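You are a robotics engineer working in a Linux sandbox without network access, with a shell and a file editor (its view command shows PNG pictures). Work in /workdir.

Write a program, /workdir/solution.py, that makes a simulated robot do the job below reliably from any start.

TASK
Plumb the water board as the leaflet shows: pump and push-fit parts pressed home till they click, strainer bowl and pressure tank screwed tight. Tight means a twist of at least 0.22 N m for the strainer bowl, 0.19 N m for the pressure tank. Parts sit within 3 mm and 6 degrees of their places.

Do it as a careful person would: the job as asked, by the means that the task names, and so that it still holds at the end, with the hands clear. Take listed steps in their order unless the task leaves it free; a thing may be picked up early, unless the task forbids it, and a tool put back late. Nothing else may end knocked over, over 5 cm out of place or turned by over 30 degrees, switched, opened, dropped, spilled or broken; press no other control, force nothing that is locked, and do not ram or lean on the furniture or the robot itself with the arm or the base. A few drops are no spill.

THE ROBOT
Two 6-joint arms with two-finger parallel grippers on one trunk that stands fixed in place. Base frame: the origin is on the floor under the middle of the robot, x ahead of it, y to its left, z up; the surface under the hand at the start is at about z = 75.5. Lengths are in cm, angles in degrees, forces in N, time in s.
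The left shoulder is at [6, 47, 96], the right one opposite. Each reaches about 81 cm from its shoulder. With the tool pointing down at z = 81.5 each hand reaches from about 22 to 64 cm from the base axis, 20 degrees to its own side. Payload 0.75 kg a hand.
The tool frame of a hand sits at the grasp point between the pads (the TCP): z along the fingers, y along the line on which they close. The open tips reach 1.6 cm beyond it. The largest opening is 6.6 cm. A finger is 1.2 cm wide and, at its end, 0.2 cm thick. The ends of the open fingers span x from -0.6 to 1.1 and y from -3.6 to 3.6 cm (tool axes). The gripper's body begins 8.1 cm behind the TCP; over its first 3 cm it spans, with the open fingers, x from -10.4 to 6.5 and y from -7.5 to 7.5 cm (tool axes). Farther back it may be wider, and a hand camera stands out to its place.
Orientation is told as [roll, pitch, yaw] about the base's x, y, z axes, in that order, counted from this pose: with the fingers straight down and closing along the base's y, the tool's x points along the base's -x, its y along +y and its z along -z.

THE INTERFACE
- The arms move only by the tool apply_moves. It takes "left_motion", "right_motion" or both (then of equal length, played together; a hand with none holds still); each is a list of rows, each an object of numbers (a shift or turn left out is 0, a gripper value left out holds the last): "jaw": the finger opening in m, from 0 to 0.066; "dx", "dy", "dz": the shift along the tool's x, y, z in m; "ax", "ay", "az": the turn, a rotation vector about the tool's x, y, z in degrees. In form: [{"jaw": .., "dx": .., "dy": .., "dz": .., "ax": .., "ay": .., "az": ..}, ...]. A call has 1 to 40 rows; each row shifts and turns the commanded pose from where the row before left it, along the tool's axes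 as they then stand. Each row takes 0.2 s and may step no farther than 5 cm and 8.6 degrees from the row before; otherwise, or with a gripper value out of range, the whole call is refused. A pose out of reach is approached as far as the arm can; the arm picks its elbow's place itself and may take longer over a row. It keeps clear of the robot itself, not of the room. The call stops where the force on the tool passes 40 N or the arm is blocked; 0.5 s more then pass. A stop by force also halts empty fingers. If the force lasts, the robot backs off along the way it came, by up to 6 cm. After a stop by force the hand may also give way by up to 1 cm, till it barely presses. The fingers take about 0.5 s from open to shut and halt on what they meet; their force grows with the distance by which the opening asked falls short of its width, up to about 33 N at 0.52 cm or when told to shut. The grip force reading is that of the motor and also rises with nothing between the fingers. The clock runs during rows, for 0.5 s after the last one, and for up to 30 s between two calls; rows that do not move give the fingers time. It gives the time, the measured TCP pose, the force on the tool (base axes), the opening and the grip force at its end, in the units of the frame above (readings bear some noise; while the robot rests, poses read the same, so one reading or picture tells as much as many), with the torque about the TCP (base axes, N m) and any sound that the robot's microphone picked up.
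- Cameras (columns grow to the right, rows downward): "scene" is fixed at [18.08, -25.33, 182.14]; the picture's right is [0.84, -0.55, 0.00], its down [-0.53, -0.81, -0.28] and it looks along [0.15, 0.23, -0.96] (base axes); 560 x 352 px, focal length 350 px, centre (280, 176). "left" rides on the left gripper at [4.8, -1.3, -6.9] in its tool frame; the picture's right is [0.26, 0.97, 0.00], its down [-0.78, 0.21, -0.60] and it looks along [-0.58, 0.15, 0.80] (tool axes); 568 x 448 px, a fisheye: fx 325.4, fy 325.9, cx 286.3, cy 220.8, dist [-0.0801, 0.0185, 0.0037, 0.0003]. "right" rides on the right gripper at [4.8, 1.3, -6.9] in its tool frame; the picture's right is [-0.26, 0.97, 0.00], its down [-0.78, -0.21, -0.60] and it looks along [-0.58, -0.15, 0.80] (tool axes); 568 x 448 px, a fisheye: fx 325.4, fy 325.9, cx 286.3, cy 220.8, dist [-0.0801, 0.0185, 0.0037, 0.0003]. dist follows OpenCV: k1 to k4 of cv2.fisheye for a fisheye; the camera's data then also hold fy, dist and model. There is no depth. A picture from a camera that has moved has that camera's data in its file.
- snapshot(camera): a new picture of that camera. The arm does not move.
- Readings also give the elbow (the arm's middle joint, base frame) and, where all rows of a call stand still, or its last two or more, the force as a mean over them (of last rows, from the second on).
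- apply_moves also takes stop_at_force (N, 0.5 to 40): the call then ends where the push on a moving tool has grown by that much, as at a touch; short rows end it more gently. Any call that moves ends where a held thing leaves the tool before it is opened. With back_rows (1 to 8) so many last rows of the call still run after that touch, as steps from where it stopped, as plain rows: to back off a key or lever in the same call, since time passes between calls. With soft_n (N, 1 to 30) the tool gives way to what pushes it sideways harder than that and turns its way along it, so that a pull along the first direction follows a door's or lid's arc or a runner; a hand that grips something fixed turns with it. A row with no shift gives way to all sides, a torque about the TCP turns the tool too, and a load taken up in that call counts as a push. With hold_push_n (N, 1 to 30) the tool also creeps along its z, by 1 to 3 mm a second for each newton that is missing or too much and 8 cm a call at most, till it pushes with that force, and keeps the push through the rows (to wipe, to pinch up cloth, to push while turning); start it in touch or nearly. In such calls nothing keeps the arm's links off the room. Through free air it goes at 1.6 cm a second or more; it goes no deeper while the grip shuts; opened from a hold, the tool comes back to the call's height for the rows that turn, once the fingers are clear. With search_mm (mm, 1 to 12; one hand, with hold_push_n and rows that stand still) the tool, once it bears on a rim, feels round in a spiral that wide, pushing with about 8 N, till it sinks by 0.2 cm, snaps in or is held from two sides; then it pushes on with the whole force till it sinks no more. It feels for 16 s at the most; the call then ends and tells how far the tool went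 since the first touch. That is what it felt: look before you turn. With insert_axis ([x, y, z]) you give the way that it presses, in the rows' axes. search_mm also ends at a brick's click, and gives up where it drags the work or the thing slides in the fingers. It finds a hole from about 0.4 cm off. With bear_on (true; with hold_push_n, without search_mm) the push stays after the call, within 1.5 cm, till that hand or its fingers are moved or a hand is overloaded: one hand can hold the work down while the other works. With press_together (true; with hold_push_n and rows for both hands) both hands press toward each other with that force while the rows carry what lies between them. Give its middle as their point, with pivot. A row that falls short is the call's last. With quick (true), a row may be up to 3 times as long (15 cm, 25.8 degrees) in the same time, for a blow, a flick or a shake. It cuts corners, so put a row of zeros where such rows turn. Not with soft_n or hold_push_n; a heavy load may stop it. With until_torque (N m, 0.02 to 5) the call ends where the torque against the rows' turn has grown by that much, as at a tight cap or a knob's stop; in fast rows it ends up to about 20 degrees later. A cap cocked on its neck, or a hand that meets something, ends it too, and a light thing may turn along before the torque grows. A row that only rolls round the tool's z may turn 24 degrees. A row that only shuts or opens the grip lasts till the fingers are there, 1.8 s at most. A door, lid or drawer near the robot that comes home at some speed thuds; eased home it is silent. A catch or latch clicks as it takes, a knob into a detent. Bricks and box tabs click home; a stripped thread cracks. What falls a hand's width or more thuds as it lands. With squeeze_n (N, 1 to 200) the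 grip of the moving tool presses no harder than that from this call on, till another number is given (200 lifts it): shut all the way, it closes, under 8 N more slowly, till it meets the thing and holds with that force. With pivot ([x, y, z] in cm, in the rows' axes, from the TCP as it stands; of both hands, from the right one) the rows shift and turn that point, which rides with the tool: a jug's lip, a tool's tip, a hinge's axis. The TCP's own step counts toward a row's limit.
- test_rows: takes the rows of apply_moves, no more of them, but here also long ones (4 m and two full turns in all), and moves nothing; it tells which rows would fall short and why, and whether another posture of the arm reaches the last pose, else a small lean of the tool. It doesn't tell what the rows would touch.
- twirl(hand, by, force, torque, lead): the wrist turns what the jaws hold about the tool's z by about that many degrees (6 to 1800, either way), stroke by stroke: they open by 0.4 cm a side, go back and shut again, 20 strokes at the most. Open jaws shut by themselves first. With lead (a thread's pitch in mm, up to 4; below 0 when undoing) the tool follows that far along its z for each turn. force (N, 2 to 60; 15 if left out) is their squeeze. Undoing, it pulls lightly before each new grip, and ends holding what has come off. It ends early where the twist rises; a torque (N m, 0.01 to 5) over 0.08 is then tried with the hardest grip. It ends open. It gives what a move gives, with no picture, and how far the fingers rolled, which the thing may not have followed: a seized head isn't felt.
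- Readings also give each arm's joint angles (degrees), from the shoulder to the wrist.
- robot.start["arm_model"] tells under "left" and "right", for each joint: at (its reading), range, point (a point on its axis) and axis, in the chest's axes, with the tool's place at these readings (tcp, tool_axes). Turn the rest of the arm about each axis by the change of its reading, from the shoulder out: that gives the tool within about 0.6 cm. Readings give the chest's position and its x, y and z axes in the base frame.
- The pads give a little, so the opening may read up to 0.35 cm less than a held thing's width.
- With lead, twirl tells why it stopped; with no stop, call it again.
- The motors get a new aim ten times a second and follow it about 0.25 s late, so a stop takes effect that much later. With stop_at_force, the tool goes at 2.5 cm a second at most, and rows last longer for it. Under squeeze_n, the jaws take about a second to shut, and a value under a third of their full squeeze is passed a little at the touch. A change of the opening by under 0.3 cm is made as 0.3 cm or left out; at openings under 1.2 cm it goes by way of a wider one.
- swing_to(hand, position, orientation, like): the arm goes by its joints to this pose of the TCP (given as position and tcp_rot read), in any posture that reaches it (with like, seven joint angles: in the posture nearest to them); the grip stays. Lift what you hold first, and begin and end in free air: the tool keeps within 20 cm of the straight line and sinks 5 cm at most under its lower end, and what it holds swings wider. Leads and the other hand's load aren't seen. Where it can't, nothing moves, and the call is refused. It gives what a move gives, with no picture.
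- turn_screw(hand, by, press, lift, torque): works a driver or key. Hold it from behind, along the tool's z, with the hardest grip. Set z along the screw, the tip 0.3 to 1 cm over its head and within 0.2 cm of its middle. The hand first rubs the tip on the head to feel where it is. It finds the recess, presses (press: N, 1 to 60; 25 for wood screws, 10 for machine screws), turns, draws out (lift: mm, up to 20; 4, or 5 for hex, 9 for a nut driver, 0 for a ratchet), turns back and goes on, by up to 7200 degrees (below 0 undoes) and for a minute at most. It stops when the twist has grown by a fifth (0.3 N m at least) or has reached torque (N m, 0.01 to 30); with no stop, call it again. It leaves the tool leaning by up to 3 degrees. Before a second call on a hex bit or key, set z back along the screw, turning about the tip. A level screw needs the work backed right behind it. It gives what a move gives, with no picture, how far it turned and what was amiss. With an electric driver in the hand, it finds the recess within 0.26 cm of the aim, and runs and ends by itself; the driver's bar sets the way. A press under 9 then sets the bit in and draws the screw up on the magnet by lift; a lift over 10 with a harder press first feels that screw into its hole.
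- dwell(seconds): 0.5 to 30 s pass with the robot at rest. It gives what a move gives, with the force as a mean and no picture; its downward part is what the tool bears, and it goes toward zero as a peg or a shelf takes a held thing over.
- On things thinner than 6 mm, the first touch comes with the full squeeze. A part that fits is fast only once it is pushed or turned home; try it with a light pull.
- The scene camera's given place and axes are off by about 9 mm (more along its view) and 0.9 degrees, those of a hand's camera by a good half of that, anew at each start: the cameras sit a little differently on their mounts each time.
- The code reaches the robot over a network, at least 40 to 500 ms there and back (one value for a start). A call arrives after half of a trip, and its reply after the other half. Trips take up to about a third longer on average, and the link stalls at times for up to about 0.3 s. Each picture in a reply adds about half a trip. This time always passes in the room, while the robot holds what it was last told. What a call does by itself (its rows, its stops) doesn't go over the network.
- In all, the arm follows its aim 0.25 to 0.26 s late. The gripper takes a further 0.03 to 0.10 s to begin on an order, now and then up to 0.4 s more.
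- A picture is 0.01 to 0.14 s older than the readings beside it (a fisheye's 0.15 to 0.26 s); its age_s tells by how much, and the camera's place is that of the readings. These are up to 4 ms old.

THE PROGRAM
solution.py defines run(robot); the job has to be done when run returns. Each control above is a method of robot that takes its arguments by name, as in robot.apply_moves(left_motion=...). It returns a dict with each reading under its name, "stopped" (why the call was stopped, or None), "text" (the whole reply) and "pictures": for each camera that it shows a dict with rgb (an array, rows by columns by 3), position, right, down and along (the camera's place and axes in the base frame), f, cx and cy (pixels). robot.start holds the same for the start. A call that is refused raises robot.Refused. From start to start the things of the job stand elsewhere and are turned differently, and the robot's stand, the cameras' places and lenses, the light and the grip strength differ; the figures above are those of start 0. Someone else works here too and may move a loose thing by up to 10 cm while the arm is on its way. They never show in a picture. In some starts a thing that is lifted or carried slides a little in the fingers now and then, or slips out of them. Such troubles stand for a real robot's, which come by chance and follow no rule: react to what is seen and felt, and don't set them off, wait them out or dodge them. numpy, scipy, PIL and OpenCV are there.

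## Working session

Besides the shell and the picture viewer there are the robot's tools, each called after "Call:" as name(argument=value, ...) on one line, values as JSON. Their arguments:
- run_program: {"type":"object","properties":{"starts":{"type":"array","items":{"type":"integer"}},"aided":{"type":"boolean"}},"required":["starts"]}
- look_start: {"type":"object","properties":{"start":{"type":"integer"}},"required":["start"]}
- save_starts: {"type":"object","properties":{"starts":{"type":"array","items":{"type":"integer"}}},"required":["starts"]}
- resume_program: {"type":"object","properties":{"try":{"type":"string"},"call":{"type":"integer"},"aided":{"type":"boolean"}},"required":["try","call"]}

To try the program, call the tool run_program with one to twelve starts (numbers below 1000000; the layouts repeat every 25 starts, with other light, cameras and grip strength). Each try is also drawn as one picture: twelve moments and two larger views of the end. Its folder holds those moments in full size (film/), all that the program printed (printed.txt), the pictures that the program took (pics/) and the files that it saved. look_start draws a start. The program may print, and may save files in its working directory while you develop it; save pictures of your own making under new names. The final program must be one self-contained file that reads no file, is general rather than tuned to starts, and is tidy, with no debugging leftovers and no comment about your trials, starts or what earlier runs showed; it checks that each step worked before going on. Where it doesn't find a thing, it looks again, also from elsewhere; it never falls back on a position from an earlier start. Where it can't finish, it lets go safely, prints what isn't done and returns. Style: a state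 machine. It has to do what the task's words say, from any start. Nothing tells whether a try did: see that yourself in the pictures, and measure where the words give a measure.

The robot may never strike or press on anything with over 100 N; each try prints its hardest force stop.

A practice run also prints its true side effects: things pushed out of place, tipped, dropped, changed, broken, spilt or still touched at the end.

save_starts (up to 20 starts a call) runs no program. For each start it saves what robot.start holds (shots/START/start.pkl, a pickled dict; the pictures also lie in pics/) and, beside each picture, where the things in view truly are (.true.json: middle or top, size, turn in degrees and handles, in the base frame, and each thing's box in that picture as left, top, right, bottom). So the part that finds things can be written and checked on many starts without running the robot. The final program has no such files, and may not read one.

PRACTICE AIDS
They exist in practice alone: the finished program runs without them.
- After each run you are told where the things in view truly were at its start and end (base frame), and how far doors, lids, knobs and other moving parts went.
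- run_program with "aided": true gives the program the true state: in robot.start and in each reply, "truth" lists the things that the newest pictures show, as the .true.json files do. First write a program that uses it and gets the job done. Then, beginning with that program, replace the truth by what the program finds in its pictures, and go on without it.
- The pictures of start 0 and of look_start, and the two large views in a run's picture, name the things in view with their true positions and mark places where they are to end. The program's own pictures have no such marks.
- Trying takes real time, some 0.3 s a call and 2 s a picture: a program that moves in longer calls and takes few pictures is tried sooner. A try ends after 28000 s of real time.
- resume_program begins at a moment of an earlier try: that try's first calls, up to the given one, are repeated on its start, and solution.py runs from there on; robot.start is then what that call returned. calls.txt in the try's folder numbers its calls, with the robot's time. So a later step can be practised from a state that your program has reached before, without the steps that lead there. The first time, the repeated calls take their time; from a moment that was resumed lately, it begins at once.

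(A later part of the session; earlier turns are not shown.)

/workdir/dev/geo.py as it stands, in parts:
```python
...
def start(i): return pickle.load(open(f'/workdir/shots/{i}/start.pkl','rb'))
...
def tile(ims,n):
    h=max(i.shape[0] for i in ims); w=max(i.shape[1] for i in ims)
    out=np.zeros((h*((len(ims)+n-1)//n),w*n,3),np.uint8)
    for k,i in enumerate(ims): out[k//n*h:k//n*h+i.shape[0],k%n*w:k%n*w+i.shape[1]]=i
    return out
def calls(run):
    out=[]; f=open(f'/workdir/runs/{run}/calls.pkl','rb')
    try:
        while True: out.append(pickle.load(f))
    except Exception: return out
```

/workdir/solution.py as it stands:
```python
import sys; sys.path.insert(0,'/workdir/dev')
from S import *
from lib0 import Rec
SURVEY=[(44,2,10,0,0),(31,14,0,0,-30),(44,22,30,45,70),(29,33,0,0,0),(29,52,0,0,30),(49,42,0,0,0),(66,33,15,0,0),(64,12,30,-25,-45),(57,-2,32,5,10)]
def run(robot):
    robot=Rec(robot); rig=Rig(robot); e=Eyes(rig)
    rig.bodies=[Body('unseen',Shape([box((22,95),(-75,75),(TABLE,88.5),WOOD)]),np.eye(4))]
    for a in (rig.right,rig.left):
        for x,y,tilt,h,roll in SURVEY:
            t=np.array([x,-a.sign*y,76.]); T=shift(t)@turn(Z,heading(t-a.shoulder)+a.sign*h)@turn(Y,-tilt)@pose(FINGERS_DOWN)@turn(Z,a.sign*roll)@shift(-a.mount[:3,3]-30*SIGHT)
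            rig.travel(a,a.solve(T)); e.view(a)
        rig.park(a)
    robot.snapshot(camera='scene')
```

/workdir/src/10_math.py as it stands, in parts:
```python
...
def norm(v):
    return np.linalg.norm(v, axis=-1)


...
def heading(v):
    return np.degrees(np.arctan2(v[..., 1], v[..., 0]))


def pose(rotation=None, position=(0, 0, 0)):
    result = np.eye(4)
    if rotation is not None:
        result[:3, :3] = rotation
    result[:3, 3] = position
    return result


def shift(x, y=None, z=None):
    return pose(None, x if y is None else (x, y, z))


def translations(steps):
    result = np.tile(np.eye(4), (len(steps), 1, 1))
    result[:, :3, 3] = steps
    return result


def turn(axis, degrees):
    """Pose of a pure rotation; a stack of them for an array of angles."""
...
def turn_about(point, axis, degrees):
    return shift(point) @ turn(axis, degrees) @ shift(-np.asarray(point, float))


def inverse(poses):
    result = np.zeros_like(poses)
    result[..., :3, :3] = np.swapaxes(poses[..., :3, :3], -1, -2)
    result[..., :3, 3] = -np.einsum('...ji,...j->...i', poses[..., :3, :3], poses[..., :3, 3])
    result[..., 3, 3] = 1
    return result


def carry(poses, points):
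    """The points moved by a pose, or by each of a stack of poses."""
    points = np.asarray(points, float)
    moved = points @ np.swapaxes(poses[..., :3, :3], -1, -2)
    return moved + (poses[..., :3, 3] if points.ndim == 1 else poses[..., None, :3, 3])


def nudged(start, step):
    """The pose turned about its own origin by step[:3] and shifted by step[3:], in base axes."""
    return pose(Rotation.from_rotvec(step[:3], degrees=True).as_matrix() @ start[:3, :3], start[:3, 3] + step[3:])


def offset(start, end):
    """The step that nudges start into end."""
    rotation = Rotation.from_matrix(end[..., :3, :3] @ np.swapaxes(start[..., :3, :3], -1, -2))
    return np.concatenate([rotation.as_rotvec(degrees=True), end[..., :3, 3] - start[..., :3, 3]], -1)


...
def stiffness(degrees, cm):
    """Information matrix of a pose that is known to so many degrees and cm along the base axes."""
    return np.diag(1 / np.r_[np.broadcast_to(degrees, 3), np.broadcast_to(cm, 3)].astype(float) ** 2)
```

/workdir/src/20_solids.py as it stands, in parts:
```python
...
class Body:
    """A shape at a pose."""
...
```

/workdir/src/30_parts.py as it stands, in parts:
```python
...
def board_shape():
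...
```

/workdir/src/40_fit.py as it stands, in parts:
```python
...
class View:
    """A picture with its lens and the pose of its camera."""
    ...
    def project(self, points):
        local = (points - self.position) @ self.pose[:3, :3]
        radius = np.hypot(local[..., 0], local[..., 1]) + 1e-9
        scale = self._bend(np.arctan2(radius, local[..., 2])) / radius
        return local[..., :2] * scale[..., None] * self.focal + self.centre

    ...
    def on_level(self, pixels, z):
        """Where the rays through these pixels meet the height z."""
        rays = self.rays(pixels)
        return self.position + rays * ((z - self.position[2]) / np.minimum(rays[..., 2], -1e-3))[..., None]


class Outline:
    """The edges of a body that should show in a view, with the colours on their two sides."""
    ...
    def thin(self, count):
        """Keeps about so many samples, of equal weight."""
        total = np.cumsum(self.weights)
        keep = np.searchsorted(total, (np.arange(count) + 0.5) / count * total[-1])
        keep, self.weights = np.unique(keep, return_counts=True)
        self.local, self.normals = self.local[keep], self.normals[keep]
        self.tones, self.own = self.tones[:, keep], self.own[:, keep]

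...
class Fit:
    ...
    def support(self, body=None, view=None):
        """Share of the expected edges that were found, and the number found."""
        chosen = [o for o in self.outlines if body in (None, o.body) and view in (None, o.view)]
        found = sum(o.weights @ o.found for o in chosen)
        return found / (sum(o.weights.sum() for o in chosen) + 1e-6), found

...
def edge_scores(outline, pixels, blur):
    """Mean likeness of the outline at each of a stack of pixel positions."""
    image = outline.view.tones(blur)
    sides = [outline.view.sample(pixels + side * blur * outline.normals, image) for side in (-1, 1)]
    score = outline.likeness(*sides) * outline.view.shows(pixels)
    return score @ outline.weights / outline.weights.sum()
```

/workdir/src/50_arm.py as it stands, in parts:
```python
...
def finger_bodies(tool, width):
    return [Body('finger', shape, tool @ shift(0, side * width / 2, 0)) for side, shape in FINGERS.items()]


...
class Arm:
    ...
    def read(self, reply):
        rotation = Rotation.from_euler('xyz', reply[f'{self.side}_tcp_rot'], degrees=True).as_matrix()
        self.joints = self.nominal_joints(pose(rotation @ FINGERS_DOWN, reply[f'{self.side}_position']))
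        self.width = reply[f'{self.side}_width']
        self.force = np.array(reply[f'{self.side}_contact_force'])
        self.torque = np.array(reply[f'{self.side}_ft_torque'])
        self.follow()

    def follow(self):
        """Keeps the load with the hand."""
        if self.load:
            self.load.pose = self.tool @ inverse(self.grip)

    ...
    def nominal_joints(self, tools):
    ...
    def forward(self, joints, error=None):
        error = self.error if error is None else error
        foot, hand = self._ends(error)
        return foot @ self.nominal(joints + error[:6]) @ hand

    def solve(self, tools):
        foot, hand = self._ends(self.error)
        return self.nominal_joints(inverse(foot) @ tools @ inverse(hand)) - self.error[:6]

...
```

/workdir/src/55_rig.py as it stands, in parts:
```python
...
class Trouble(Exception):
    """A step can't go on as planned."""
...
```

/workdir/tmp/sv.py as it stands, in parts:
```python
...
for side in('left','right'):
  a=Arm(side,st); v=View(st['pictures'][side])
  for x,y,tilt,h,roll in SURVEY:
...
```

```bash
cd /workdir; cat > src/60_eyes.py <<'EOF'
# ---------------------------------------------------------------- looking and calibrating

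CAMERA = stiffness(0.25, 0.1)            # how well a calibrated arm knows its camera's pose


def best_pose(view, body, others, poses, blur, samples=160):
    """Scores of a stack of poses of the body, judged by the edges that it shows at its own pose."""
    outline = Outline(view, body, others, hidden_by_hand=False)
    if len(outline) < 8:
        return np.zeros(len(poses))
    outline.thin(samples)
    return np.concatenate([edge_scores(outline, view.project(carry(chunk, outline.local)), blur)
                           for chunk in np.array_split(poses, len(poses) // 500 + 1)])


def grid(*axes):
    return np.array(list(itertools.product(*axes)), float)


def steps(reach, size):
    return np.arange(-round(reach / size), round(reach / size) + 1) * size


class Eyes:
    """Takes pictures, and learns from them where the cameras and the hands truly are."""

    def __init__(self, rig):
        self.rig = rig
        self.board = Body('board', board_shape())
        self.sightings = []

    def view(self, arm, picture=None):
        """A new picture of an arm's camera, placed by the arm's calibration."""
        view = View(picture or self.rig.robot.snapshot(camera=arm.side)['pictures'][arm.side])
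        arm.joints = arm.nominal_joints(view.pose @ inverse(arm.stated_mount))
        arm.follow()
        other = self.rig.other(arm)
        view.arm, view.joints, view.width = arm, arm.joints, arm.width
        view.beside = finger_bodies(other.tool, other.width) + [Body('palm', PALM, other.tool)]
        self.place(view)
        return view

    @staticmethod
    def place(view, camera=None):
        arm = view.arm
        view.pose = arm.forward(view.joints) @ arm.mount if camera is None else camera
        view.hand = finger_bodies(view.pose @ inverse(arm.mount), view.width) + view.beside

    def fit_mount(self, views):
        """Corrects a camera's place on its hand by the outline of the open fingers."""
        arm, fingers = views[0].arm, finger_bodies(np.eye(4), views[0].width)
        for view in views:
            view.pose, view.hand = arm.mount, []
        shifts = grid(steps(1.2, 0.1), steps(1.1, 0.1), steps(1.2, 0.3))
        scores = sum(best_pose(view, finger, fingers, translations(-shifts) @ finger.pose, 3, 60)
                     for finger in fingers for view in views[:2])
        guess = shift(shifts[(scores - 0.04 * dot(shifts, shifts)).argmax()]) @ arm.mount
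        information, pull = stiffness(0.35, 0.4), np.zeros(6)
        for view in views:
            view.pose = guess
            fit = Fit([view], fingers, {view: stiffness(0.35, 0.4)}, anchors={view: arm.mount}, spreads=(5, 2.5, 1.5))
            if fit.support()[0] > 0.5:
                information, pull = information + fit.seen / 3, pull + fit.seen / 3 @ offset(arm.mount, view.pose)
        arm.mount = nudged(arm.mount, np.linalg.solve(information, pull))
        for view in views:
            self.place(view)

    def find_board(self, view):
        """Searches the whole working area for the board."""
        board, found = self.board, []
        board.pose = shift(48, 0, BOARD_TOP)
        places = translations(grid(48 + steps(12, 1), steps(22, 1), [BOARD_TOP]))
        tip = view.arm.forward(view.joints)[:3, 3]
        poses = np.concatenate([turn_about(tip, Z, yaw) @ places for yaw in steps(8, 4)])
        scores = best_pose(view, board, [], poses, 7)
        for _ in range(5):
            board.pose = poses[scores.argmax()]
            scores[norm(poses[:, :3, 3] - board.position) < 2.5] = 0
            fit = Fit([view], [board], {board: stiffness(3, 1.5)}, spreads=(16, 10, 6, 3, 1.5))
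            found.append((fit.support()[1] * (fit.support()[0] > 0.55), board.pose))
        count, seen = max(found, key=lambda item: item[0])
        board.pose = shift(*seen[:2, 3], BOARD_TOP) @ turn(Z, heading(seen[:3, 0]))
        if count < 100:
            board.pose = None
            return False
        self.place(view, board.pose @ inverse(seen) @ view.pose)
        return self.sight(view, 0)

    def sight(self, view, doubt):
        """Notes where the camera is by the board, to calibrate the arm by. It may be off by doubt degrees."""
        if len(Outline(view, self.board, [])) < 150:
            return False
        if doubt:
            tip = view.arm.forward(view.joints)[:3, 3]
            turns = grid(steps(doubt, 1.2), steps(doubt, 1.2), steps(1.3 * doubt, 2))
            poses = np.tile(np.eye(4), (len(turns), 1, 1))
            poses[:, :3, :3] = Rotation.from_rotvec(turns, degrees=True).as_matrix()
            poses = shift(tip) @ poses @ shift(-tip)
            scores = best_pose(view, self.board, [], poses @ self.board.pose, 5) - 2e-4 * dot(turns, turns)
            self.place(view, inverse(poses[scores.argmax()]) @ view.pose)
        fit = Fit([view], [self.board], {view: stiffness(2, 1)}, self.rig.bodies,
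                  spreads=(12, 7, 4, 2, 1.3) if doubt else (5, 2.5, 1.3))
        share, count = fit.support()
        if share < 0.55 or count < 50:
            return False
        self.note(view, fit.seen)
        return True

    def note(self, view, information):
        floor = np.linalg.inv(stiffness(0.1, 0.04))
        information = np.linalg.solve(np.eye(6) + information @ floor, information)
        self.sightings.append((view.arm, view.joints, inverse(self.board.pose) @ view.pose,
                               (information + information.T) / 2))

    def calibrate(self, move_board):
        """Finds the errors of both arms, and the board's place, that best explain all sightings."""
        arms, size = self.rig.arms, len(ERROR_SPREAD)
        spread = np.r_[ERROR_SPREAD, ERROR_SPREAD, np.full(3, 10 if move_board else 1e-4)]
        owners, joints, cameras, informations = (np.array(column) for column in zip(*self.sightings))

        def board_at(x):
            return nudged(self.board.pose, np.r_[0, 0, x[-1], x[-3:-1], 0])

        def misses(x):
            expected = np.zeros(cameras.shape)
            for arm, error in zip(arms, x[:2 * size].reshape(2, size)):
                expected[owners == arm] = arm.forward(joints[owners == arm], error) @ arm.mount
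            return offset(expected, board_at(x) @ cameras)

        x = np.r_[arms[0].error, arms[1].error, 0, 0, 0]
        for _ in range(4 if move_board else 1):
            here = misses(x)
            jacobian = np.stack([(misses(x + 1e-3 * e) - here) / 1e-3 for e in np.eye(len(x))], -1)
            weights = informations / np.sqrt(1 + np.einsum('ni,nij,nj->n', here, informations, here) / 12)[:, None, None]
            matrix = np.einsum('nia,nij,njb->ab', jacobian, weights, jacobian, optimize=True) + np.diag(spread ** -2)
            x = x - np.linalg.solve(matrix, np.einsum('nia,nij,nj->a', jacobian, weights, here) + x / spread ** 2)
        arms[0].error, arms[1].error = x[:2 * size].reshape(2, size)
        self.board.pose = board_at(x)
        return misses(np.r_[x[:-3], 0, 0, 0])

    def orient(self, views):
        """Finds the board and calibrates both arms by a first round of views."""
        for arm in self.rig.arms:
            self.fit_mount([view for view in views if view.arm is arm][:5])
        central = sorted(views, key=lambda view: norm(view.on_level(view.centre, BOARD_TOP) - (50, 0, BOARD_TOP)))
        if not any(self.find_board(view) for view in central[:8]):
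            raise Trouble('the board was not found')
        for final in (False, True):
            for view in central:
                known = sum(sighting[0] is view.arm for sighting in self.sightings)
                self.place(view)
                if self.sight(view, 0 if final else 6 if known < 3 else 2.4) and not final:
                    self.calibrate(True)
            if not final:
                self.sightings = []
        if min(sum(sighting[0] is arm for sighting in self.sightings) for arm in self.rig.arms) < 3:
            raise Trouble('a camera saw too little of the board')
        self.calibrate(True)
        for view in views:
            self.place(view)
EOF
cat > tmp/t2.py <<'EOF'
import sys; sys.path.insert(0,'dev')
from S import *
class R: pass
def load(run):
    L=calls(run); r=R(); r.start=L[0][2]; rig=Rig(r); e=Eyes(rig); V=[]; T={}
    for a in rig.arms: V.append(e.view(a,r.start['pictures'][a.side]))
    for n,kw,x in L:
        for t in x.get('truth') or []: T.setdefault((t['name'],tuple(np.round(t['centre'])) if t['name'] in('riser pipe','parts board') else 0),t)
        if n=='apply_moves':
            for a in rig.arms: a.read(x)
        elif n=='snapshot' and kw['camera']!='scene':
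            V.append(e.view(getattr(rig,kw['camera']),x['pictures'][kw['camera']]))
            if len(V)==20: break
    return rig,e,V,list(T.values())
if __name__=='__main__':
  for s in eval(sys.argv[1]):
    rig,e,V,T=load(f'011_start{s}'); t=time.process_time()
    e.orient(V); m=e.calibrate(True)
    print(s,e.board.position,heading(e.board.pose[:3,0]).round(2),'n',[sum(x[0] is a for x in e.sightings) for a in rig.arms],'med',np.median(np.abs(m),0),'max',np.abs(m).max(0),'t %.1f'%(time.process_time()-t))
    for v in V: v.blurred={}
    rig.robot=None; pickle.dump((rig,e,V,T),open(f'tmp/sv{s}.pkl','wb'))
EOF
(python3 tmp/t2.py "range(0,6)" > tmp/o1 2>&1 & python3 tmp/t2.py "range(6,12)" > tmp/o2 2>&1; wait); cat tmp/o1 tmp/o2
```

```text
0 [42.67 -0.37 75.5 ] -0.28 n [4, 6] med [0.09 0.08 0.05 0.04 0.02 0.03] max [0.2  0.23 0.15 0.1  0.05 0.09] t 6.6
1 [53.08 -0.09 75.5 ] 0.08 n [6, 7] med [0.05 0.1  0.05 0.04 0.04 0.03] max [0.17 0.3  0.24 0.14 0.13 0.21] t 7.6
2 [52.86 -5.03 75.5 ] 0.0 n [7, 7] med [0.1  0.11 0.05 0.06 0.05 0.03] max [0.85 0.53 0.56 0.35 0.63 0.28] t 7.9
3 [ 47.87 -14.66  75.5 ] -0.04 n [3, 9] med [0.18 0.1  0.07 0.05 0.04 0.06] max [0.53 0.36 0.28 0.12 0.14 0.36] t 7.6
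4 [48.23  0.5  75.5 ] 0.52 n [7, 7] med [0.06 0.12 0.05 0.05 0.04 0.06] max [0.33 0.35 0.26 0.14 0.15 0.22] t 7.3
5 [ 47.99 -14.46  75.5 ] 0.19 n [4, 9] med [0.13 0.11 0.03 0.05 0.06 0.04] max [0.34 0.51 0.23 0.24 0.09 0.46] t 7.1
6 [43.55 10.   75.5 ] 0.14 n [6, 5] med [0.1  0.19 0.02 0.08 0.05 0.08] max [0.29 0.53 0.14 0.32 0.22 0.18] t 6.7
7 [53.7   9.48 75.5 ] -0.61 n [7, 6] med [0.09 0.13 0.11 0.05 0.05 0.04] max [1.55 0.36 0.31 0.44 0.44 0.33] t 7.6
8 [47.75 -0.15 75.5 ] 0.01 n [8, 8] med [0.08 0.13 0.07 0.05 0.05 0.06] max [0.47 0.6  0.47 0.15 0.14 0.47] t 8.1
9 [48.74  0.14 75.5 ] -0.04 n [7, 8] med [0.14 0.09 0.11 0.06 0.05 0.07] max [0.56 0.49 0.47 0.22 0.26 0.41] t 8.1
10 [47.74  5.18 75.5 ] 0.07 n [7, 7] med [0.08 0.14 0.05 0.05 0.05 0.05] max [0.42 0.32 0.17 0.15 0.1  0.15] t 7.3
11 [52.91 -0.34 75.5 ] -0.05 n [6, 7] med [0.05 0.12 0.03 0.06 0.02 0.04] max [0.24 0.35 0.15 0.12 0.17 0.26] t 7.3
```

```bash
cd /workdir; ls; ls src dev tmp runs; wc -l src/*; cat dev/build.py
```

```text
dev
pics
runs
shots
solution.py
src
start0
tmp
dev:
P.json
S.py
__pycache__
build.py
dims.py
geo.py
lib0.py
models.py
tru.py

runs:
002_start1
004_start0
005_start0
006_start0
006_start11
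006_start24
006_start4
007_start0
007_start9
008_start0
009_start0
010_start0
011_start0
011_start1
011_start10
011_start11
011_start2
011_start3
011_start4
011_start5
011_start6
011_start7
011_start8
011_start9

src:
00_head.py
10_math.py
20_solids.py
30_parts.py
35_jobs.py
40_fit.py
50_arm.py
55_rig.py
60_eyes.py
65_plan.py

tmp:
a.png
b0.pkl
b0.png
b0.py
b1.pkl
b1.py
b11.png
b24.png
b4.png
c1.py
c2.py
c3.py
c4.py
fg.py
fr.py
fr2.py
fr3.py
hx.py
k0.py
k1.py
lay.py
m.png
m2.png
o.py
o1
o2
sv.py
sv0.pkl
sv1.pkl
sv10.pkl
sv11.pkl
sv2.pkl
sv3.pkl
sv4.pkl
sv5.pkl
sv6.pkl
sv7.pkl
sv8.pkl
sv9.pkl
t1.py
t2.py
tab.py
v.py
z.py
   19 src/00_head.py
  109 src/10_math.py
  201 src/20_solids.py
  146 src/30_parts.py
   98 src/35_jobs.py
  204 src/40_fit.py
  168 src/50_arm.py
  166 src/55_rig.py
  160 src/60_eyes.py
  148 src/65_plan.py
 1419 total
import glob,sys,os
def text(): return '\n\n'.join(open(f).read().rstrip('\n')+'\n' for f in sorted(glob.glob('/workdir/src/*.py')))
if __name__=='__main__': open(sys.argv[1] if len(sys.argv)>1 else '/workdir/solution.py','w').write(text())
```

```bash
cd /workdir; cat src/00_head.py src/10_math.py src/20_solids.py src/30_parts.py
```

```text
"""Plumbs the water board as its leaflet shows.

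Lengths are in cm, angles in degrees, forces in N. A pose is a 4 x 4 matrix in the base frame.

The hand cameras place everything: solid models of the board and its parts are fitted to the edges
in their pictures. The same fits correct the arms' kinematics. A planner picks grips that both
reach and clear the surroundings, and a state machine works through the leaflet's steps.
"""
import collections
import functools
import itertools

import cv2
import numpy as np
from scipy.spatial import ConvexHull
from scipy.spatial.distance import cdist
from scipy.spatial.transform import Rotation

cv2.setNumThreads(1)
# ---------------------------------------------------------------- poses

X, Y, Z = np.eye(3)


def unit(v):
    v = np.asarray(v, float)
    return v / (np.linalg.norm(v, axis=-1, keepdims=True) + 1e-12)


def norm(v):
    return np.linalg.norm(v, axis=-1)


def dot(a, b):
    return np.einsum('...i,...i->...', a, b)


def angle(a, b):
    return np.degrees(np.arccos(np.clip(dot(unit(a), unit(b)), -1, 1)))


def wrap(degrees):
    return (degrees + 180) % 360 - 180


def heading(v):
    return np.degrees(np.arctan2(v[..., 1], v[..., 0]))


def pose(rotation=None, position=(0, 0, 0)):
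    result = np.eye(4)
    if rotation is not None:
        result[:3, :3] = rotation
    result[:3, 3] = position
    return result


def shift(x, y=None, z=None):
    return pose(None, x if y is None else (x, y, z))


def translations(steps):
    result = np.tile(np.eye(4), (len(steps), 1, 1))
    result[:, :3, 3] = steps
    return result


def turn(axis, degrees):
    """Pose of a pure rotation; a stack of them for an array of angles."""
    radians = np.radians(degrees)[..., None, None]
    cross = np.cross(np.eye(3), unit(axis))
    result = np.zeros(radians.shape[:-2] + (4, 4))
    result[..., :3, :3] = np.eye(3) + np.sin(radians) * cross + (1 - np.cos(radians)) * (cross @ cross)
    result[..., 3, 3] = 1
    return result


def turn_about(point, axis, degrees):
    return shift(point) @ turn(axis, degrees) @ shift(-np.asarray(point, float))


def inverse(poses):
    result = np.zeros_like(poses)
    result[..., :3, :3] = np.swapaxes(poses[..., :3, :3], -1, -2)
    result[..., :3, 3] = -np.einsum('...ji,...j->...i', poses[..., :3, :3], poses[..., :3, 3])
    result[..., 3, 3] = 1
    return result


def carry(poses, points):
    """The points moved by a pose, or by each of a stack of poses."""
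    points = np.asarray(points, float)
    moved = points @ np.swapaxes(poses[..., :3, :3], -1, -2)
    return moved + (poses[..., :3, 3] if points.ndim == 1 else poses[..., None, :3, 3])


def nudged(start, step):
    """The pose turned about its own origin by step[:3] and shifted by step[3:], in base axes."""
    return pose(Rotation.from_rotvec(step[:3], degrees=True).as_matrix() @ start[:3, :3], start[:3, 3] + step[3:])


def offset(start, end):
    """The step that nudges start into end."""
    rotation = Rotation.from_matrix(end[..., :3, :3] @ np.swapaxes(start[..., :3, :3], -1, -2))
    return np.concatenate([rotation.as_rotvec(degrees=True), end[..., :3, 3] - start[..., :3, 3]], -1)


def apart(a, b):
    """Distance and angle between two poses."""
    step = offset(a, b)
    return norm(step[3:]), norm(step[:3])


def frame(z_axis, y_hint, position=(0, 0, 0)):
    z_axis = unit(z_axis)
    x_axis = unit(np.cross(y_hint, z_axis))
    return pose(np.column_stack([x_axis, np.cross(z_axis, x_axis), z_axis]), position)


def across(axis):
    """Two unit vectors square to the axis and to each other."""
    first = unit(np.cross(axis, X if abs(axis[0]) < 0.8 else Y))
    return first, np.cross(axis, first)


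def stiffness(degrees, cm):
    """Information matrix of a pose that is known to so many degrees and cm along the base axes."""
    return np.diag(1 / np.r_[np.broadcast_to(degrees, 3), np.broadcast_to(cm, 3)].astype(float) ** 2)
# ---------------------------------------------------------------- solid models

MAX_FACES = 16


class Rod:
    """A cylinder or cone from a to b. trust weighs its edges in a fit; 0 only hides what is behind."""

    def __init__(self, a, b, radius, colour, cap=None, end_radius=None, trust=1.0, rims=(1, 1)):
        self.a = np.array(a, float)
        self.length = norm(np.array(b, float) - self.a)
        self.axis = unit(np.array(b, float) - self.a)
        self.radii = radius, radius if end_radius is None else end_radius
        self.colour, self.cap = colour, cap or colour
        self.trust, self.rims = trust, rims
        self.middle = self.a + self.axis * self.length / 2
        self.reach = np.hypot(self.length / 2, max(self.radii))

    def edges(self, eye, spacing):
        """Points, tangents and steps along the rims and along the outline seen from the eye."""
        u, v = across(self.axis)
        found = []
        for radius, height, wanted in zip(self.radii, (0, self.length), self.rims):
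            if wanted:
                count = int(np.clip(round(6.28 * radius / spacing / 4) * 4, 12, 64))
                t = np.linspace(0, 2 * np.pi, count, endpoint=False)[:, None]
                found.append((self.a + height * self.axis + radius * (np.cos(t) * u + np.sin(t) * v),
                              np.cos(t) * v - np.sin(t) * u, 6.28 * radius / count))
        count = int(min(round(self.length / spacing), 60))
        if count:
            e, slope = eye - self.a, (self.radii[1] - self.radii[0]) / self.length
            cosine = (self.radii[0] + slope * (e @ self.axis)) / (np.hypot(e @ u, e @ v) + 1e-9)
            heights = (np.arange(count)[:, None] + 0.5) * self.length / count
            for side in (-1, 1):
                t = np.arctan2(e @ v, e @ u) + side * np.arccos(np.clip(cosine, -1, 1))
                radial = np.cos(t) * u + np.sin(t) * v
                along = self.axis + slope * radial
                found.append((self.a + self.radii[0] * radial + heights * along,
                              np.tile(unit(along), (count, 1)), self.length / count))
        return found

    def distance(self, points):
        relative = points - self.middle
        height = relative @ self.axis
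        radial = np.sqrt(np.maximum(dot(relative, relative) - height ** 2, 0))
        radial = radial - np.interp(height, (-self.length / 2, self.length / 2), self.radii)
        axial = np.abs(height) - self.length / 2
        return np.hypot(np.maximum(radial, 0), np.maximum(axial, 0)) + np.minimum(np.maximum(radial, axial), 0)


class Hull:
    """A convex solid with flat faces; faces that look up have the cap's colour."""

    def __init__(self, corners, colour, cap=None, trust=1.0):
        self.corners = np.array(corners, float)
        self.colour, self.cap, self.trust = colour, cap or colour, trust
        hull = ConvexHull(self.corners)
        self.faces = hull.equations[np.unique(hull.equations.round(4) + 0.0, axis=0, return_index=True)[1]]
        on_face = np.abs(self.corners @ self.faces[:, :3].T + self.faces[:, 3]) < 1e-3
        self.lines = [(i, j) for i, j in itertools.combinations(sorted(hull.vertices), 2)
                      if (on_face[i] & on_face[j]).sum() >= 2]
        self.middle = self.corners.mean(0)
        self.reach = norm(self.corners - self.middle).max()

    def edges(self, eye, spacing):
        found = []
        for i, j in self.lines:
            line = self.corners[j] - self.corners[i]
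            count = int(min(round(norm(line) / spacing), 40))
            if count:
                found.append((self.corners[i] + (np.arange(count)[:, None] + 0.5) / count * line,
                              np.tile(unit(line), (count, 1)), norm(line) / count))
        return found

    def distance(self, points):
        return (points @ self.faces[:, :3].T + self.faces[:, 3]).max(-1)


def box(xs, ys, zs, colour, cap=None, trust=1.0):
    return Hull(list(itertools.product(xs, ys, zs)), colour, cap, trust)


def upright(x, y, z0, z1, radius, colour, cap=None, **options):
    return Rod((x, y, z0), (x, y, z1), radius, colour, cap, **options)


class Shape:
    """Solids that move together."""

    def __init__(self, solids, spacing=0.3):
        self.solids, self.spacing = solids, spacing
        rods = [s for s in solids if isinstance(s, Rod)]
        hulls = [s for s in solids if isinstance(s, Hull)]
        ordered = rods + hulls
        self.rod_count = len(rods)
        self.middles = np.array([s.middle for s in ordered])
        self.reaches = np.array([s.reach for s in ordered])
        self.colours = np.array([(s.colour, s.cap) for s in ordered], float)
        self.trusts = np.array([s.trust for s in ordered], float)
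        self.rods = np.array([(*s.a, *s.axis, s.length, *s.radii) for s in rods]).reshape(-1, 9)
        self.faces = np.array([np.resize(s.faces, (MAX_FACES, 4)) for s in hulls]).reshape(-1, MAX_FACES, 4)
        self.middle = (self.middles.min(0) + self.middles.max(0)) / 2
        self.reach = (norm(self.middles - self.middle) + self.reaches).max()

    def edges(self, eye):
        """Points, tangents, steps and trust of all edges that a fit may use."""
        found = [(p, t, np.full(len(p), step), np.full(len(p), s.trust))
                 for s in self.solids if s.trust > 0 for p, t, step in s.edges(eye, self.spacing)]
        return [np.concatenate(column) for column in zip(*found)]

    def distance(self, points, within):
        """Distance of each point from the shape; exact only where it is under within."""
        result = np.array(np.broadcast_to(within, len(points)), float)
        for solid in self.solids:
            near = np.flatnonzero(norm(points - solid.middle) - solid.reach < result)
            if len(near):
                result[near] = np.minimum(result[near], solid.distance(points[near]))
        return result

    def marks(self):
        """Points spread evenly over the shape's edges."""
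        points = np.vstack([self.edges(self.middle + 1000 * eye)[0] for eye in (X + 0.1 * Z, Y + 0.1 * Z)])
        chosen, gaps = [], norm(points - self.middle) + 100
        for _ in range(40):
            chosen.append(points[gaps.argmax()])
            gaps = np.minimum(gaps, norm(points - chosen[-1]))
        return np.array(chosen)

    def cast(self, eye, rays):
        """Depth, colour and trust of what each ray from the eye meets first."""
        towards = self.middles - eye
        along = rays @ towards.T
        ray, solid = np.nonzero((dot(towards, towards) - along ** 2 < self.reaches ** 2) & (along > -self.reaches))
        depth, cap = np.empty(len(ray)), np.empty(len(ray), int)
        rod = solid < self.rod_count
        with np.errstate(divide='ignore', invalid='ignore'):
            depth[rod], cap[rod] = self._meet_rods(eye, rays[ray[rod]], self.rods[solid[rod]])
            depth[~rod], cap[~rod] = self._meet_hulls(eye, rays[ray[~rod]], self.faces[solid[~rod] - self.rod_count])
        order = np.argsort(-depth)
        result = np.full(len(rays), np.inf), np.zeros((len(rays), 3)), np.zeros(len(rays))
        for column, values in zip(result, (depth, self.colours[solid, cap], self.trusts[solid])):
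            column[ray[order]] = values[order]
        return result

    @staticmethod
    def _meet_rods(eye, rays, rods):
        start, axis, length, r0, r1 = eye - rods[:, :3], rods[:, 3:6], *rods[:, 6:].T
        slope, h0, dh = (r1 - r0) / length, dot(start, axis), dot(rays, axis)
        radius = r0 - 0.002 + slope * h0
        a = 1 - dh ** 2 * (1 + slope ** 2)
        b = dot(start, rays) - h0 * dh - radius * slope * dh
        c = dot(start, start) - h0 ** 2 - radius ** 2
        side = (-b - np.sqrt(b * b - a * c)) / a
        height = h0 + side * dh
        side = np.where((side > 0) & (height >= 0) & (height <= length), side, np.inf)
        end = (np.where(dh < 0, length, 0) - h0) / dh
        end = np.where((end > 0) & (a * end ** 2 + 2 * b * end + c <= 0), end, np.inf)
        return np.minimum(side, end), (end < side) & (dh < 0)

    @staticmethod
    def _meet_hulls(eye, rays, faces):
        rate = dot(faces[..., :3], rays[:, None])
        t = -(faces[..., :3] @ eye + faces[..., 3] + 0.001) / rate
        entries = np.where(rate < 0, t, -np.inf)
        entry, leave = entries.max(1), np.where(rate >= 0, t, np.inf).min(1)
        top = faces[np.arange(len(rays)), entries.argmax(1), 2] > 0.9
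        return np.where((entry < leave) & (leave > 0), np.maximum(entry, 0), np.inf), top


class Body:
    """A shape at a pose."""

    def __init__(self, name, shape, at=None):
        self.name, self.shape, self.pose = name, shape, at

    @property
    def position(self):
        return self.pose[:3, 3]

    @property
    def middle(self):
        return carry(self.pose, self.shape.middle)

    def distance(self, points, within):
        return self.shape.distance(carry(inverse(self.pose), points), within)


def cast(bodies, eye, rays):
    """Depth, colour, trust and index of the body that each ray meets first."""
    depth, colour = np.full(len(rays), np.inf), np.tile(np.array(WOOD, float), (len(rays), 1))
    trust, index = np.ones(len(rays)), np.full(len(rays), -1)
    for i, body in enumerate(bodies):
        towards = body.middle - eye
        near = np.flatnonzero(towards @ towards - (rays @ towards) ** 2 < body.shape.reach ** 2)
        if len(near):
            d, c, t = body.shape.cast(carry(inverse(body.pose), eye), rays[near] @ body.pose[:3, :3])
            nearer = d < depth[near]
            hit = near[nearer]
            depth[hit], colour[hit], trust[hit], index[hit] = d[nearer], c[nearer], t[nearer], i
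    return depth, colour, trust, index
# ---------------------------------------------------------------- the things of the job

WOOD, PALE_WOOD, PLY_EDGE, HOLE = (195, 150, 95), (235, 200, 130), (150, 115, 60), (95, 70, 40)
BROWN, WHITE, SHADED_WHITE, PAPER = (98, 72, 58), (228, 218, 203), (200, 186, 168), (185, 172, 152)
GREY, DARK_GREY, BLACK, BORE = (150, 147, 138), (85, 82, 75), (36, 34, 30), (80, 70, 58)
SKY, AZURE, BRASS, YELLOW = (80, 140, 195), (45, 100, 170), (185, 125, 25), (235, 185, 20)
CLEAR, MESH, RUBBER = (175, 160, 125), (140, 115, 85), (225, 70, 40)
PAINTS = {'blue': (45, 75, 150), 'red': (185, 45, 35), 'green': (50, 115, 45)}

TABLE, BOARD_TOP, RACK_TOP = 74.0, 75.5, 76.2
MANIFOLD_X, PORT_TOP = 7.5, 4.0
PORTS = {'blue': 17.0, 'red': 11.8, 'green': 6.6, 'link': 1.0, 'gauge': -4.2, 'tank': -11.5, 'stop': -17.8}
CRADLE, STRAINER, OUTLET = (-4.5, -3.5), (-7.0, 16.0), (-9.0, 10.0)


def hexagon(x, y, z0, z1, radius, colour, cap=None):
    corners = np.radians(np.arange(0, 360, 60))
    return Hull([(x + radius * np.cos(t), y + radius * np.sin(t), z) for t in corners for z in (z0, z1)], colour, cap)


def patch(x, y, z, half_x, half_y, colour):
    return box((x - half_x, x + half_x), (y - half_y, y + half_y), (z - 0.3, z + 0.01), colour)


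def socket(x, y, foot, top, colour, collet=SKY):
    """An upright push-fit socket with its coloured collet."""
    return [upright(x, y, foot, top - 0.04, 1.09, colour, rims=(0, 1), trust=0.5),
            upright(x, y, top - 0.3, top, 0.96, collet, rims=(0, 1), trust=2),
            upright(x, y, top - 0.1, top + 0.01, 0.6, min(colour, BORE), rims=(0, 1), trust=2)]


def board_shape():
    x, (cx, cy), (sx, sy) = MANIFOLD_X, CRADLE, STRAINER
    solids = [box((-12.5, 12.5), (-20.5, 20.5), (-1.5, 0), PLY_EDGE, BROWN, trust=0.3),
              Rod((x, -19.3, 1.3), (x, 18.8, 1.3), 1.1, WHITE, trust=0.5),
              hexagon(x, PORTS['tank'], 3.0, 4.08, 1.44, (150, 90, 15), (250, 200, 90)),
              hexagon(x, PORTS['tank'], 3.8, 4.09, 0.89, (90, 50, 10)),
              upright(x, PORTS['tank'], 1.3, 3.0, 1.15, (120, 75, 15), rims=(0, 0), trust=0.5),
              upright(sx, sy, 0, 2.22, 2.7, BLACK, (48, 45, 40)),
              upright(sx, sy, 2.22, 3.48, 1.92, BLACK, (52, 49, 44), rims=(0, 1)),
              upright(sx, sy, 3.4, 3.49, 1.38, (28, 26, 24), rims=(0, 1)),
              Rod((sx, sy, 1.3), (*OUTLET, 1.3), 0.75, BLACK, rims=(0, 0), trust=0.3),
              Rod((sx, sy, 1.3), (sx, sy + 4.4, 1.3), 0.8, BLACK, trust=0)]
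    solids += socket(*OUTLET, 0, PORT_TOP, BLACK)
    for name, y in PORTS.items():
        if name != 'tank':
            solids += socket(x, y, 1.3, PORT_TOP, WHITE)
    for y in (14.4, 3.8, -7.8):
        solids += [Rod((x, y - 0.5, 1.3), (x, y + 0.5, 1.3), 1.17, (115, 112, 105)),
                   box((x - 2, x + 2), (y - 0.5, y + 0.5), (0, 0.25), DARK_GREY, trust=0)]
    for k in (-1, 1):
        solids += [box((cx + k * 2.41, cx + k * 3.01), (cy - 6.62, cy + 6.62), (0, 0.8), DARK_GREY, GREY),
                   box((cx - 3.01, cx + 3.01), (cy + k * 6.02, cy + k * 6.62), (0, 0.8), DARK_GREY, GREY),
                   patch(cx + k, -7.5, 0.02, 0.41, 0.41, (210, 140, 30))]
        solids += [upright(k * 11.3, y, 0, 0.1, 0.4, (200, 195, 185), rims=(0, 1)) for y in (-19.3, 19.3)]
    return Shape(solids, 0.4)


def stand_shape(half_x, half_y, holes, extras=()):
    """A parts board with its square holes."""
    plate = box((-half_x, half_x), (-half_y, half_y), (TABLE - RACK_TOP, 0), (190, 155, 90), PALE_WOOD, trust=0.5)
    return Shape([plate, *extras] + [patch(x, y, 0, half, half, HOLE) for x, y, half in holes], 0.4)


def rack_shape():
    holes = [(-4.5, -5.5, 1.24), (-4.5, 6, 0.64), (-11.5, -4.5, 0.64)] + [(3.5, y, 0.64) for y in (-5.2, 0, 5.2)]
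    extras = [box((-7.5, -1.5), (0.1, 0.9), (0, 0.8), WOOD, trust=0), upright(-4.5, 0.5, 0.8, 1.6, 0.4, WOOD, trust=0)]
    return stand_shape(15.5, 8.5, holes, extras)


def holder_shape():
    return stand_shape(9.5, 8, [(-6, 4.5, 0.65), (-6, -4.5, 0.65), (-0.5, 4.5, 0.65), (7, 4.5, 0.65), (4, -4, 0.84)])


def leaflet_shape():
    return Shape([Hull([(x, y, z) for y in (-21, 21) for x, z in ((0, 0), (14, 26.5), (19.3, 0))], PAPER)], 1.0)


def pump_shape():
    head = [(k * (2.58 - inset), y, z) for k in (-1, 1) for inset, z in ((0, 1.2), (0, 5.95), (0.45, 6.4))
            for y in (2.0 + inset, 7.07 - inset)]
    return Shape([box((-2.33, 2.33), (-5.9, 5.9), (0, 0.8), BLACK, trust=0.5),
                  Rod((0, -7.0, 3.68), (0, 2.0, 3.68), 2.44, BLACK),
                  Rod((0, -7.5, 3.68), (0, -7.0, 3.68), 2.14, GREY, trust=0.5),
                  Rod((0, 7.07, 3.68), (0, 8.0, 3.68), 1.4, BLACK, trust=0.5),
                  Hull(head, AZURE, trust=0.4), patch(0, 4.57, 6.4, 0.81, 1.81, WHITE),
                  Rod((-4.5, 4.5, 1.7), (4.5, 4.5, 1.7), 0.8, BLACK, trust=0),
                  *socket(-4.5, 4.5, 1.0, 3.96, BLACK), *socket(4.5, 4.5, 1.0, 3.96, BLACK)])


def link_shape(span, colour):
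    solids = [Rod((0, -span / 2, 4.05), (0, span / 2, 4.05), 0.58, colour, rims=(0, 0))]
    for k in (-1, 1):
        y = k * span / 2
        solids += [upright(0, y, 0, 1.73, 0.58, colour, rims=(1, 0)), upright(0, y, 1.73, 4.8, 1.03, WHITE),
                   Rod((0, y, 4.05), (0, y - k * 2.26, 4.05), 1.03, WHITE, rims=(0, 1)),
                   upright(0, y, 4.8, 5.1, 1.03, WHITE, end_radius=0.75, rims=(0, 1), trust=0.5)]
    return Shape(solids, 0.25)


def tank_shape():
    return Shape([upright(0, 0, 0, 1.06, 0.78, BRASS, rims=(1, 0)), upright(0, 0, 1.06, 1.84, 1.37, BRASS, trust=0.1),
                  upright(0, 0, 1.84, 3.33, 1.1, AZURE, end_radius=2.79, trust=0.5),
                  upright(0, 0, 3.33, 5.77, 2.79, AZURE, rims=(0, 0)), upright(0, 0, 5.77, 8.81, 2.79, WHITE),
                  upright(0, 0, 8.81, 10.49, 2.79, AZURE, rims=(0, 1)),
                  upright(0, 0, 10.49, 11.06, 2.79, AZURE, end_radius=2.52, rims=(0, 1), trust=0.5),
                  upright(0, 0, 11.06, 12.3, 2.52, AZURE, end_radius=0.6, rims=(0, 0), trust=0.5),
                  upright(0, 0, 12.3, 13.4, 0.42, BLACK)])


def gauge_shape():
    return Shape([upright(0, 0, 0, 2.0, 0.58, BRASS, rims=(1, 0)), upright(0, 0, 2.0, 2.65, 0.9, BRASS, trust=0.1),
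                  upright(0, 0, 2.65, 2.85, 1.9, (140, 110, 70), end_radius=2.1, rims=(0, 0), trust=0.5),
                  upright(0, 0, 2.85, 4.7, 2.1, (150, 130, 100), (240, 235, 228), rims=(0, 1))], 0.25)


def stop_shape():
    return Shape([upright(0, 0, 0, 1.73, 0.59, YELLOW, rims=(1, 0)), upright(0, 0, 1.73, 3.15, 0.9, YELLOW),
                  upright(0, 0, 3.15, 3.3, 0.9, YELLOW, end_radius=0.72, rims=(0, 1))], 0.15)


def screen_shape():
    return Shape([upright(0, 0, 0, 0.22, 1.2, SHADED_WHITE, trust=0.3),
                  upright(0, 0, 0.22, 3.78, 1.1, MESH, rims=(0, 0), trust=0.5), upright(0, 0, 3.78, 4, 1.2, WHITE),
                  upright(0, 0, 3.9, 4.01, 0.91, (130, 105, 75), rims=(0, 1))], 0.2)


def ring_shape():
    points = [(2.32 * np.cos(t), 2.32 * np.sin(t), 0.2) for t in np.radians(np.arange(0, 361, 18))]
    return Shape([Rod(a, b, 0.2, RUBBER, rims=(0, 0)) for a, b in zip(points, points[1:])], 0.35)


def bowl_shape():
    return Shape([upright(0, 0, 0, 1.6, 2.6, CLEAR, trust=0.5), upright(0, 0, 1.6, 4.3, 2.35, CLEAR),
                  upright(0, 0, 4.3, 4.8, 2.35, CLEAR, end_radius=1.9, rims=(0, 1))])


def riser_shape(colour):
    return Shape([upright(0, 0, 0, 6.2, 0.59, colour),
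                  upright(0, 0, 6.1, 6.21, 0.42, tuple(0.35 * c for c in colour), rims=(0, 1))], 0.2)


def valve_shape(colour):
    return Shape([*socket(0, 0, 0, 5.59, WHITE, tuple(0.8 * c + 50 for c in colour)),
                  Rod((0, 0, 2.85), (-1.7, 0, 2.85), 0.72, colour, rims=(0, 0), trust=0.5),
                  Rod((-1.97, -1.4, 2.85), (-1.97, 1.4, 2.85), 0.38, colour)], 0.2)
```

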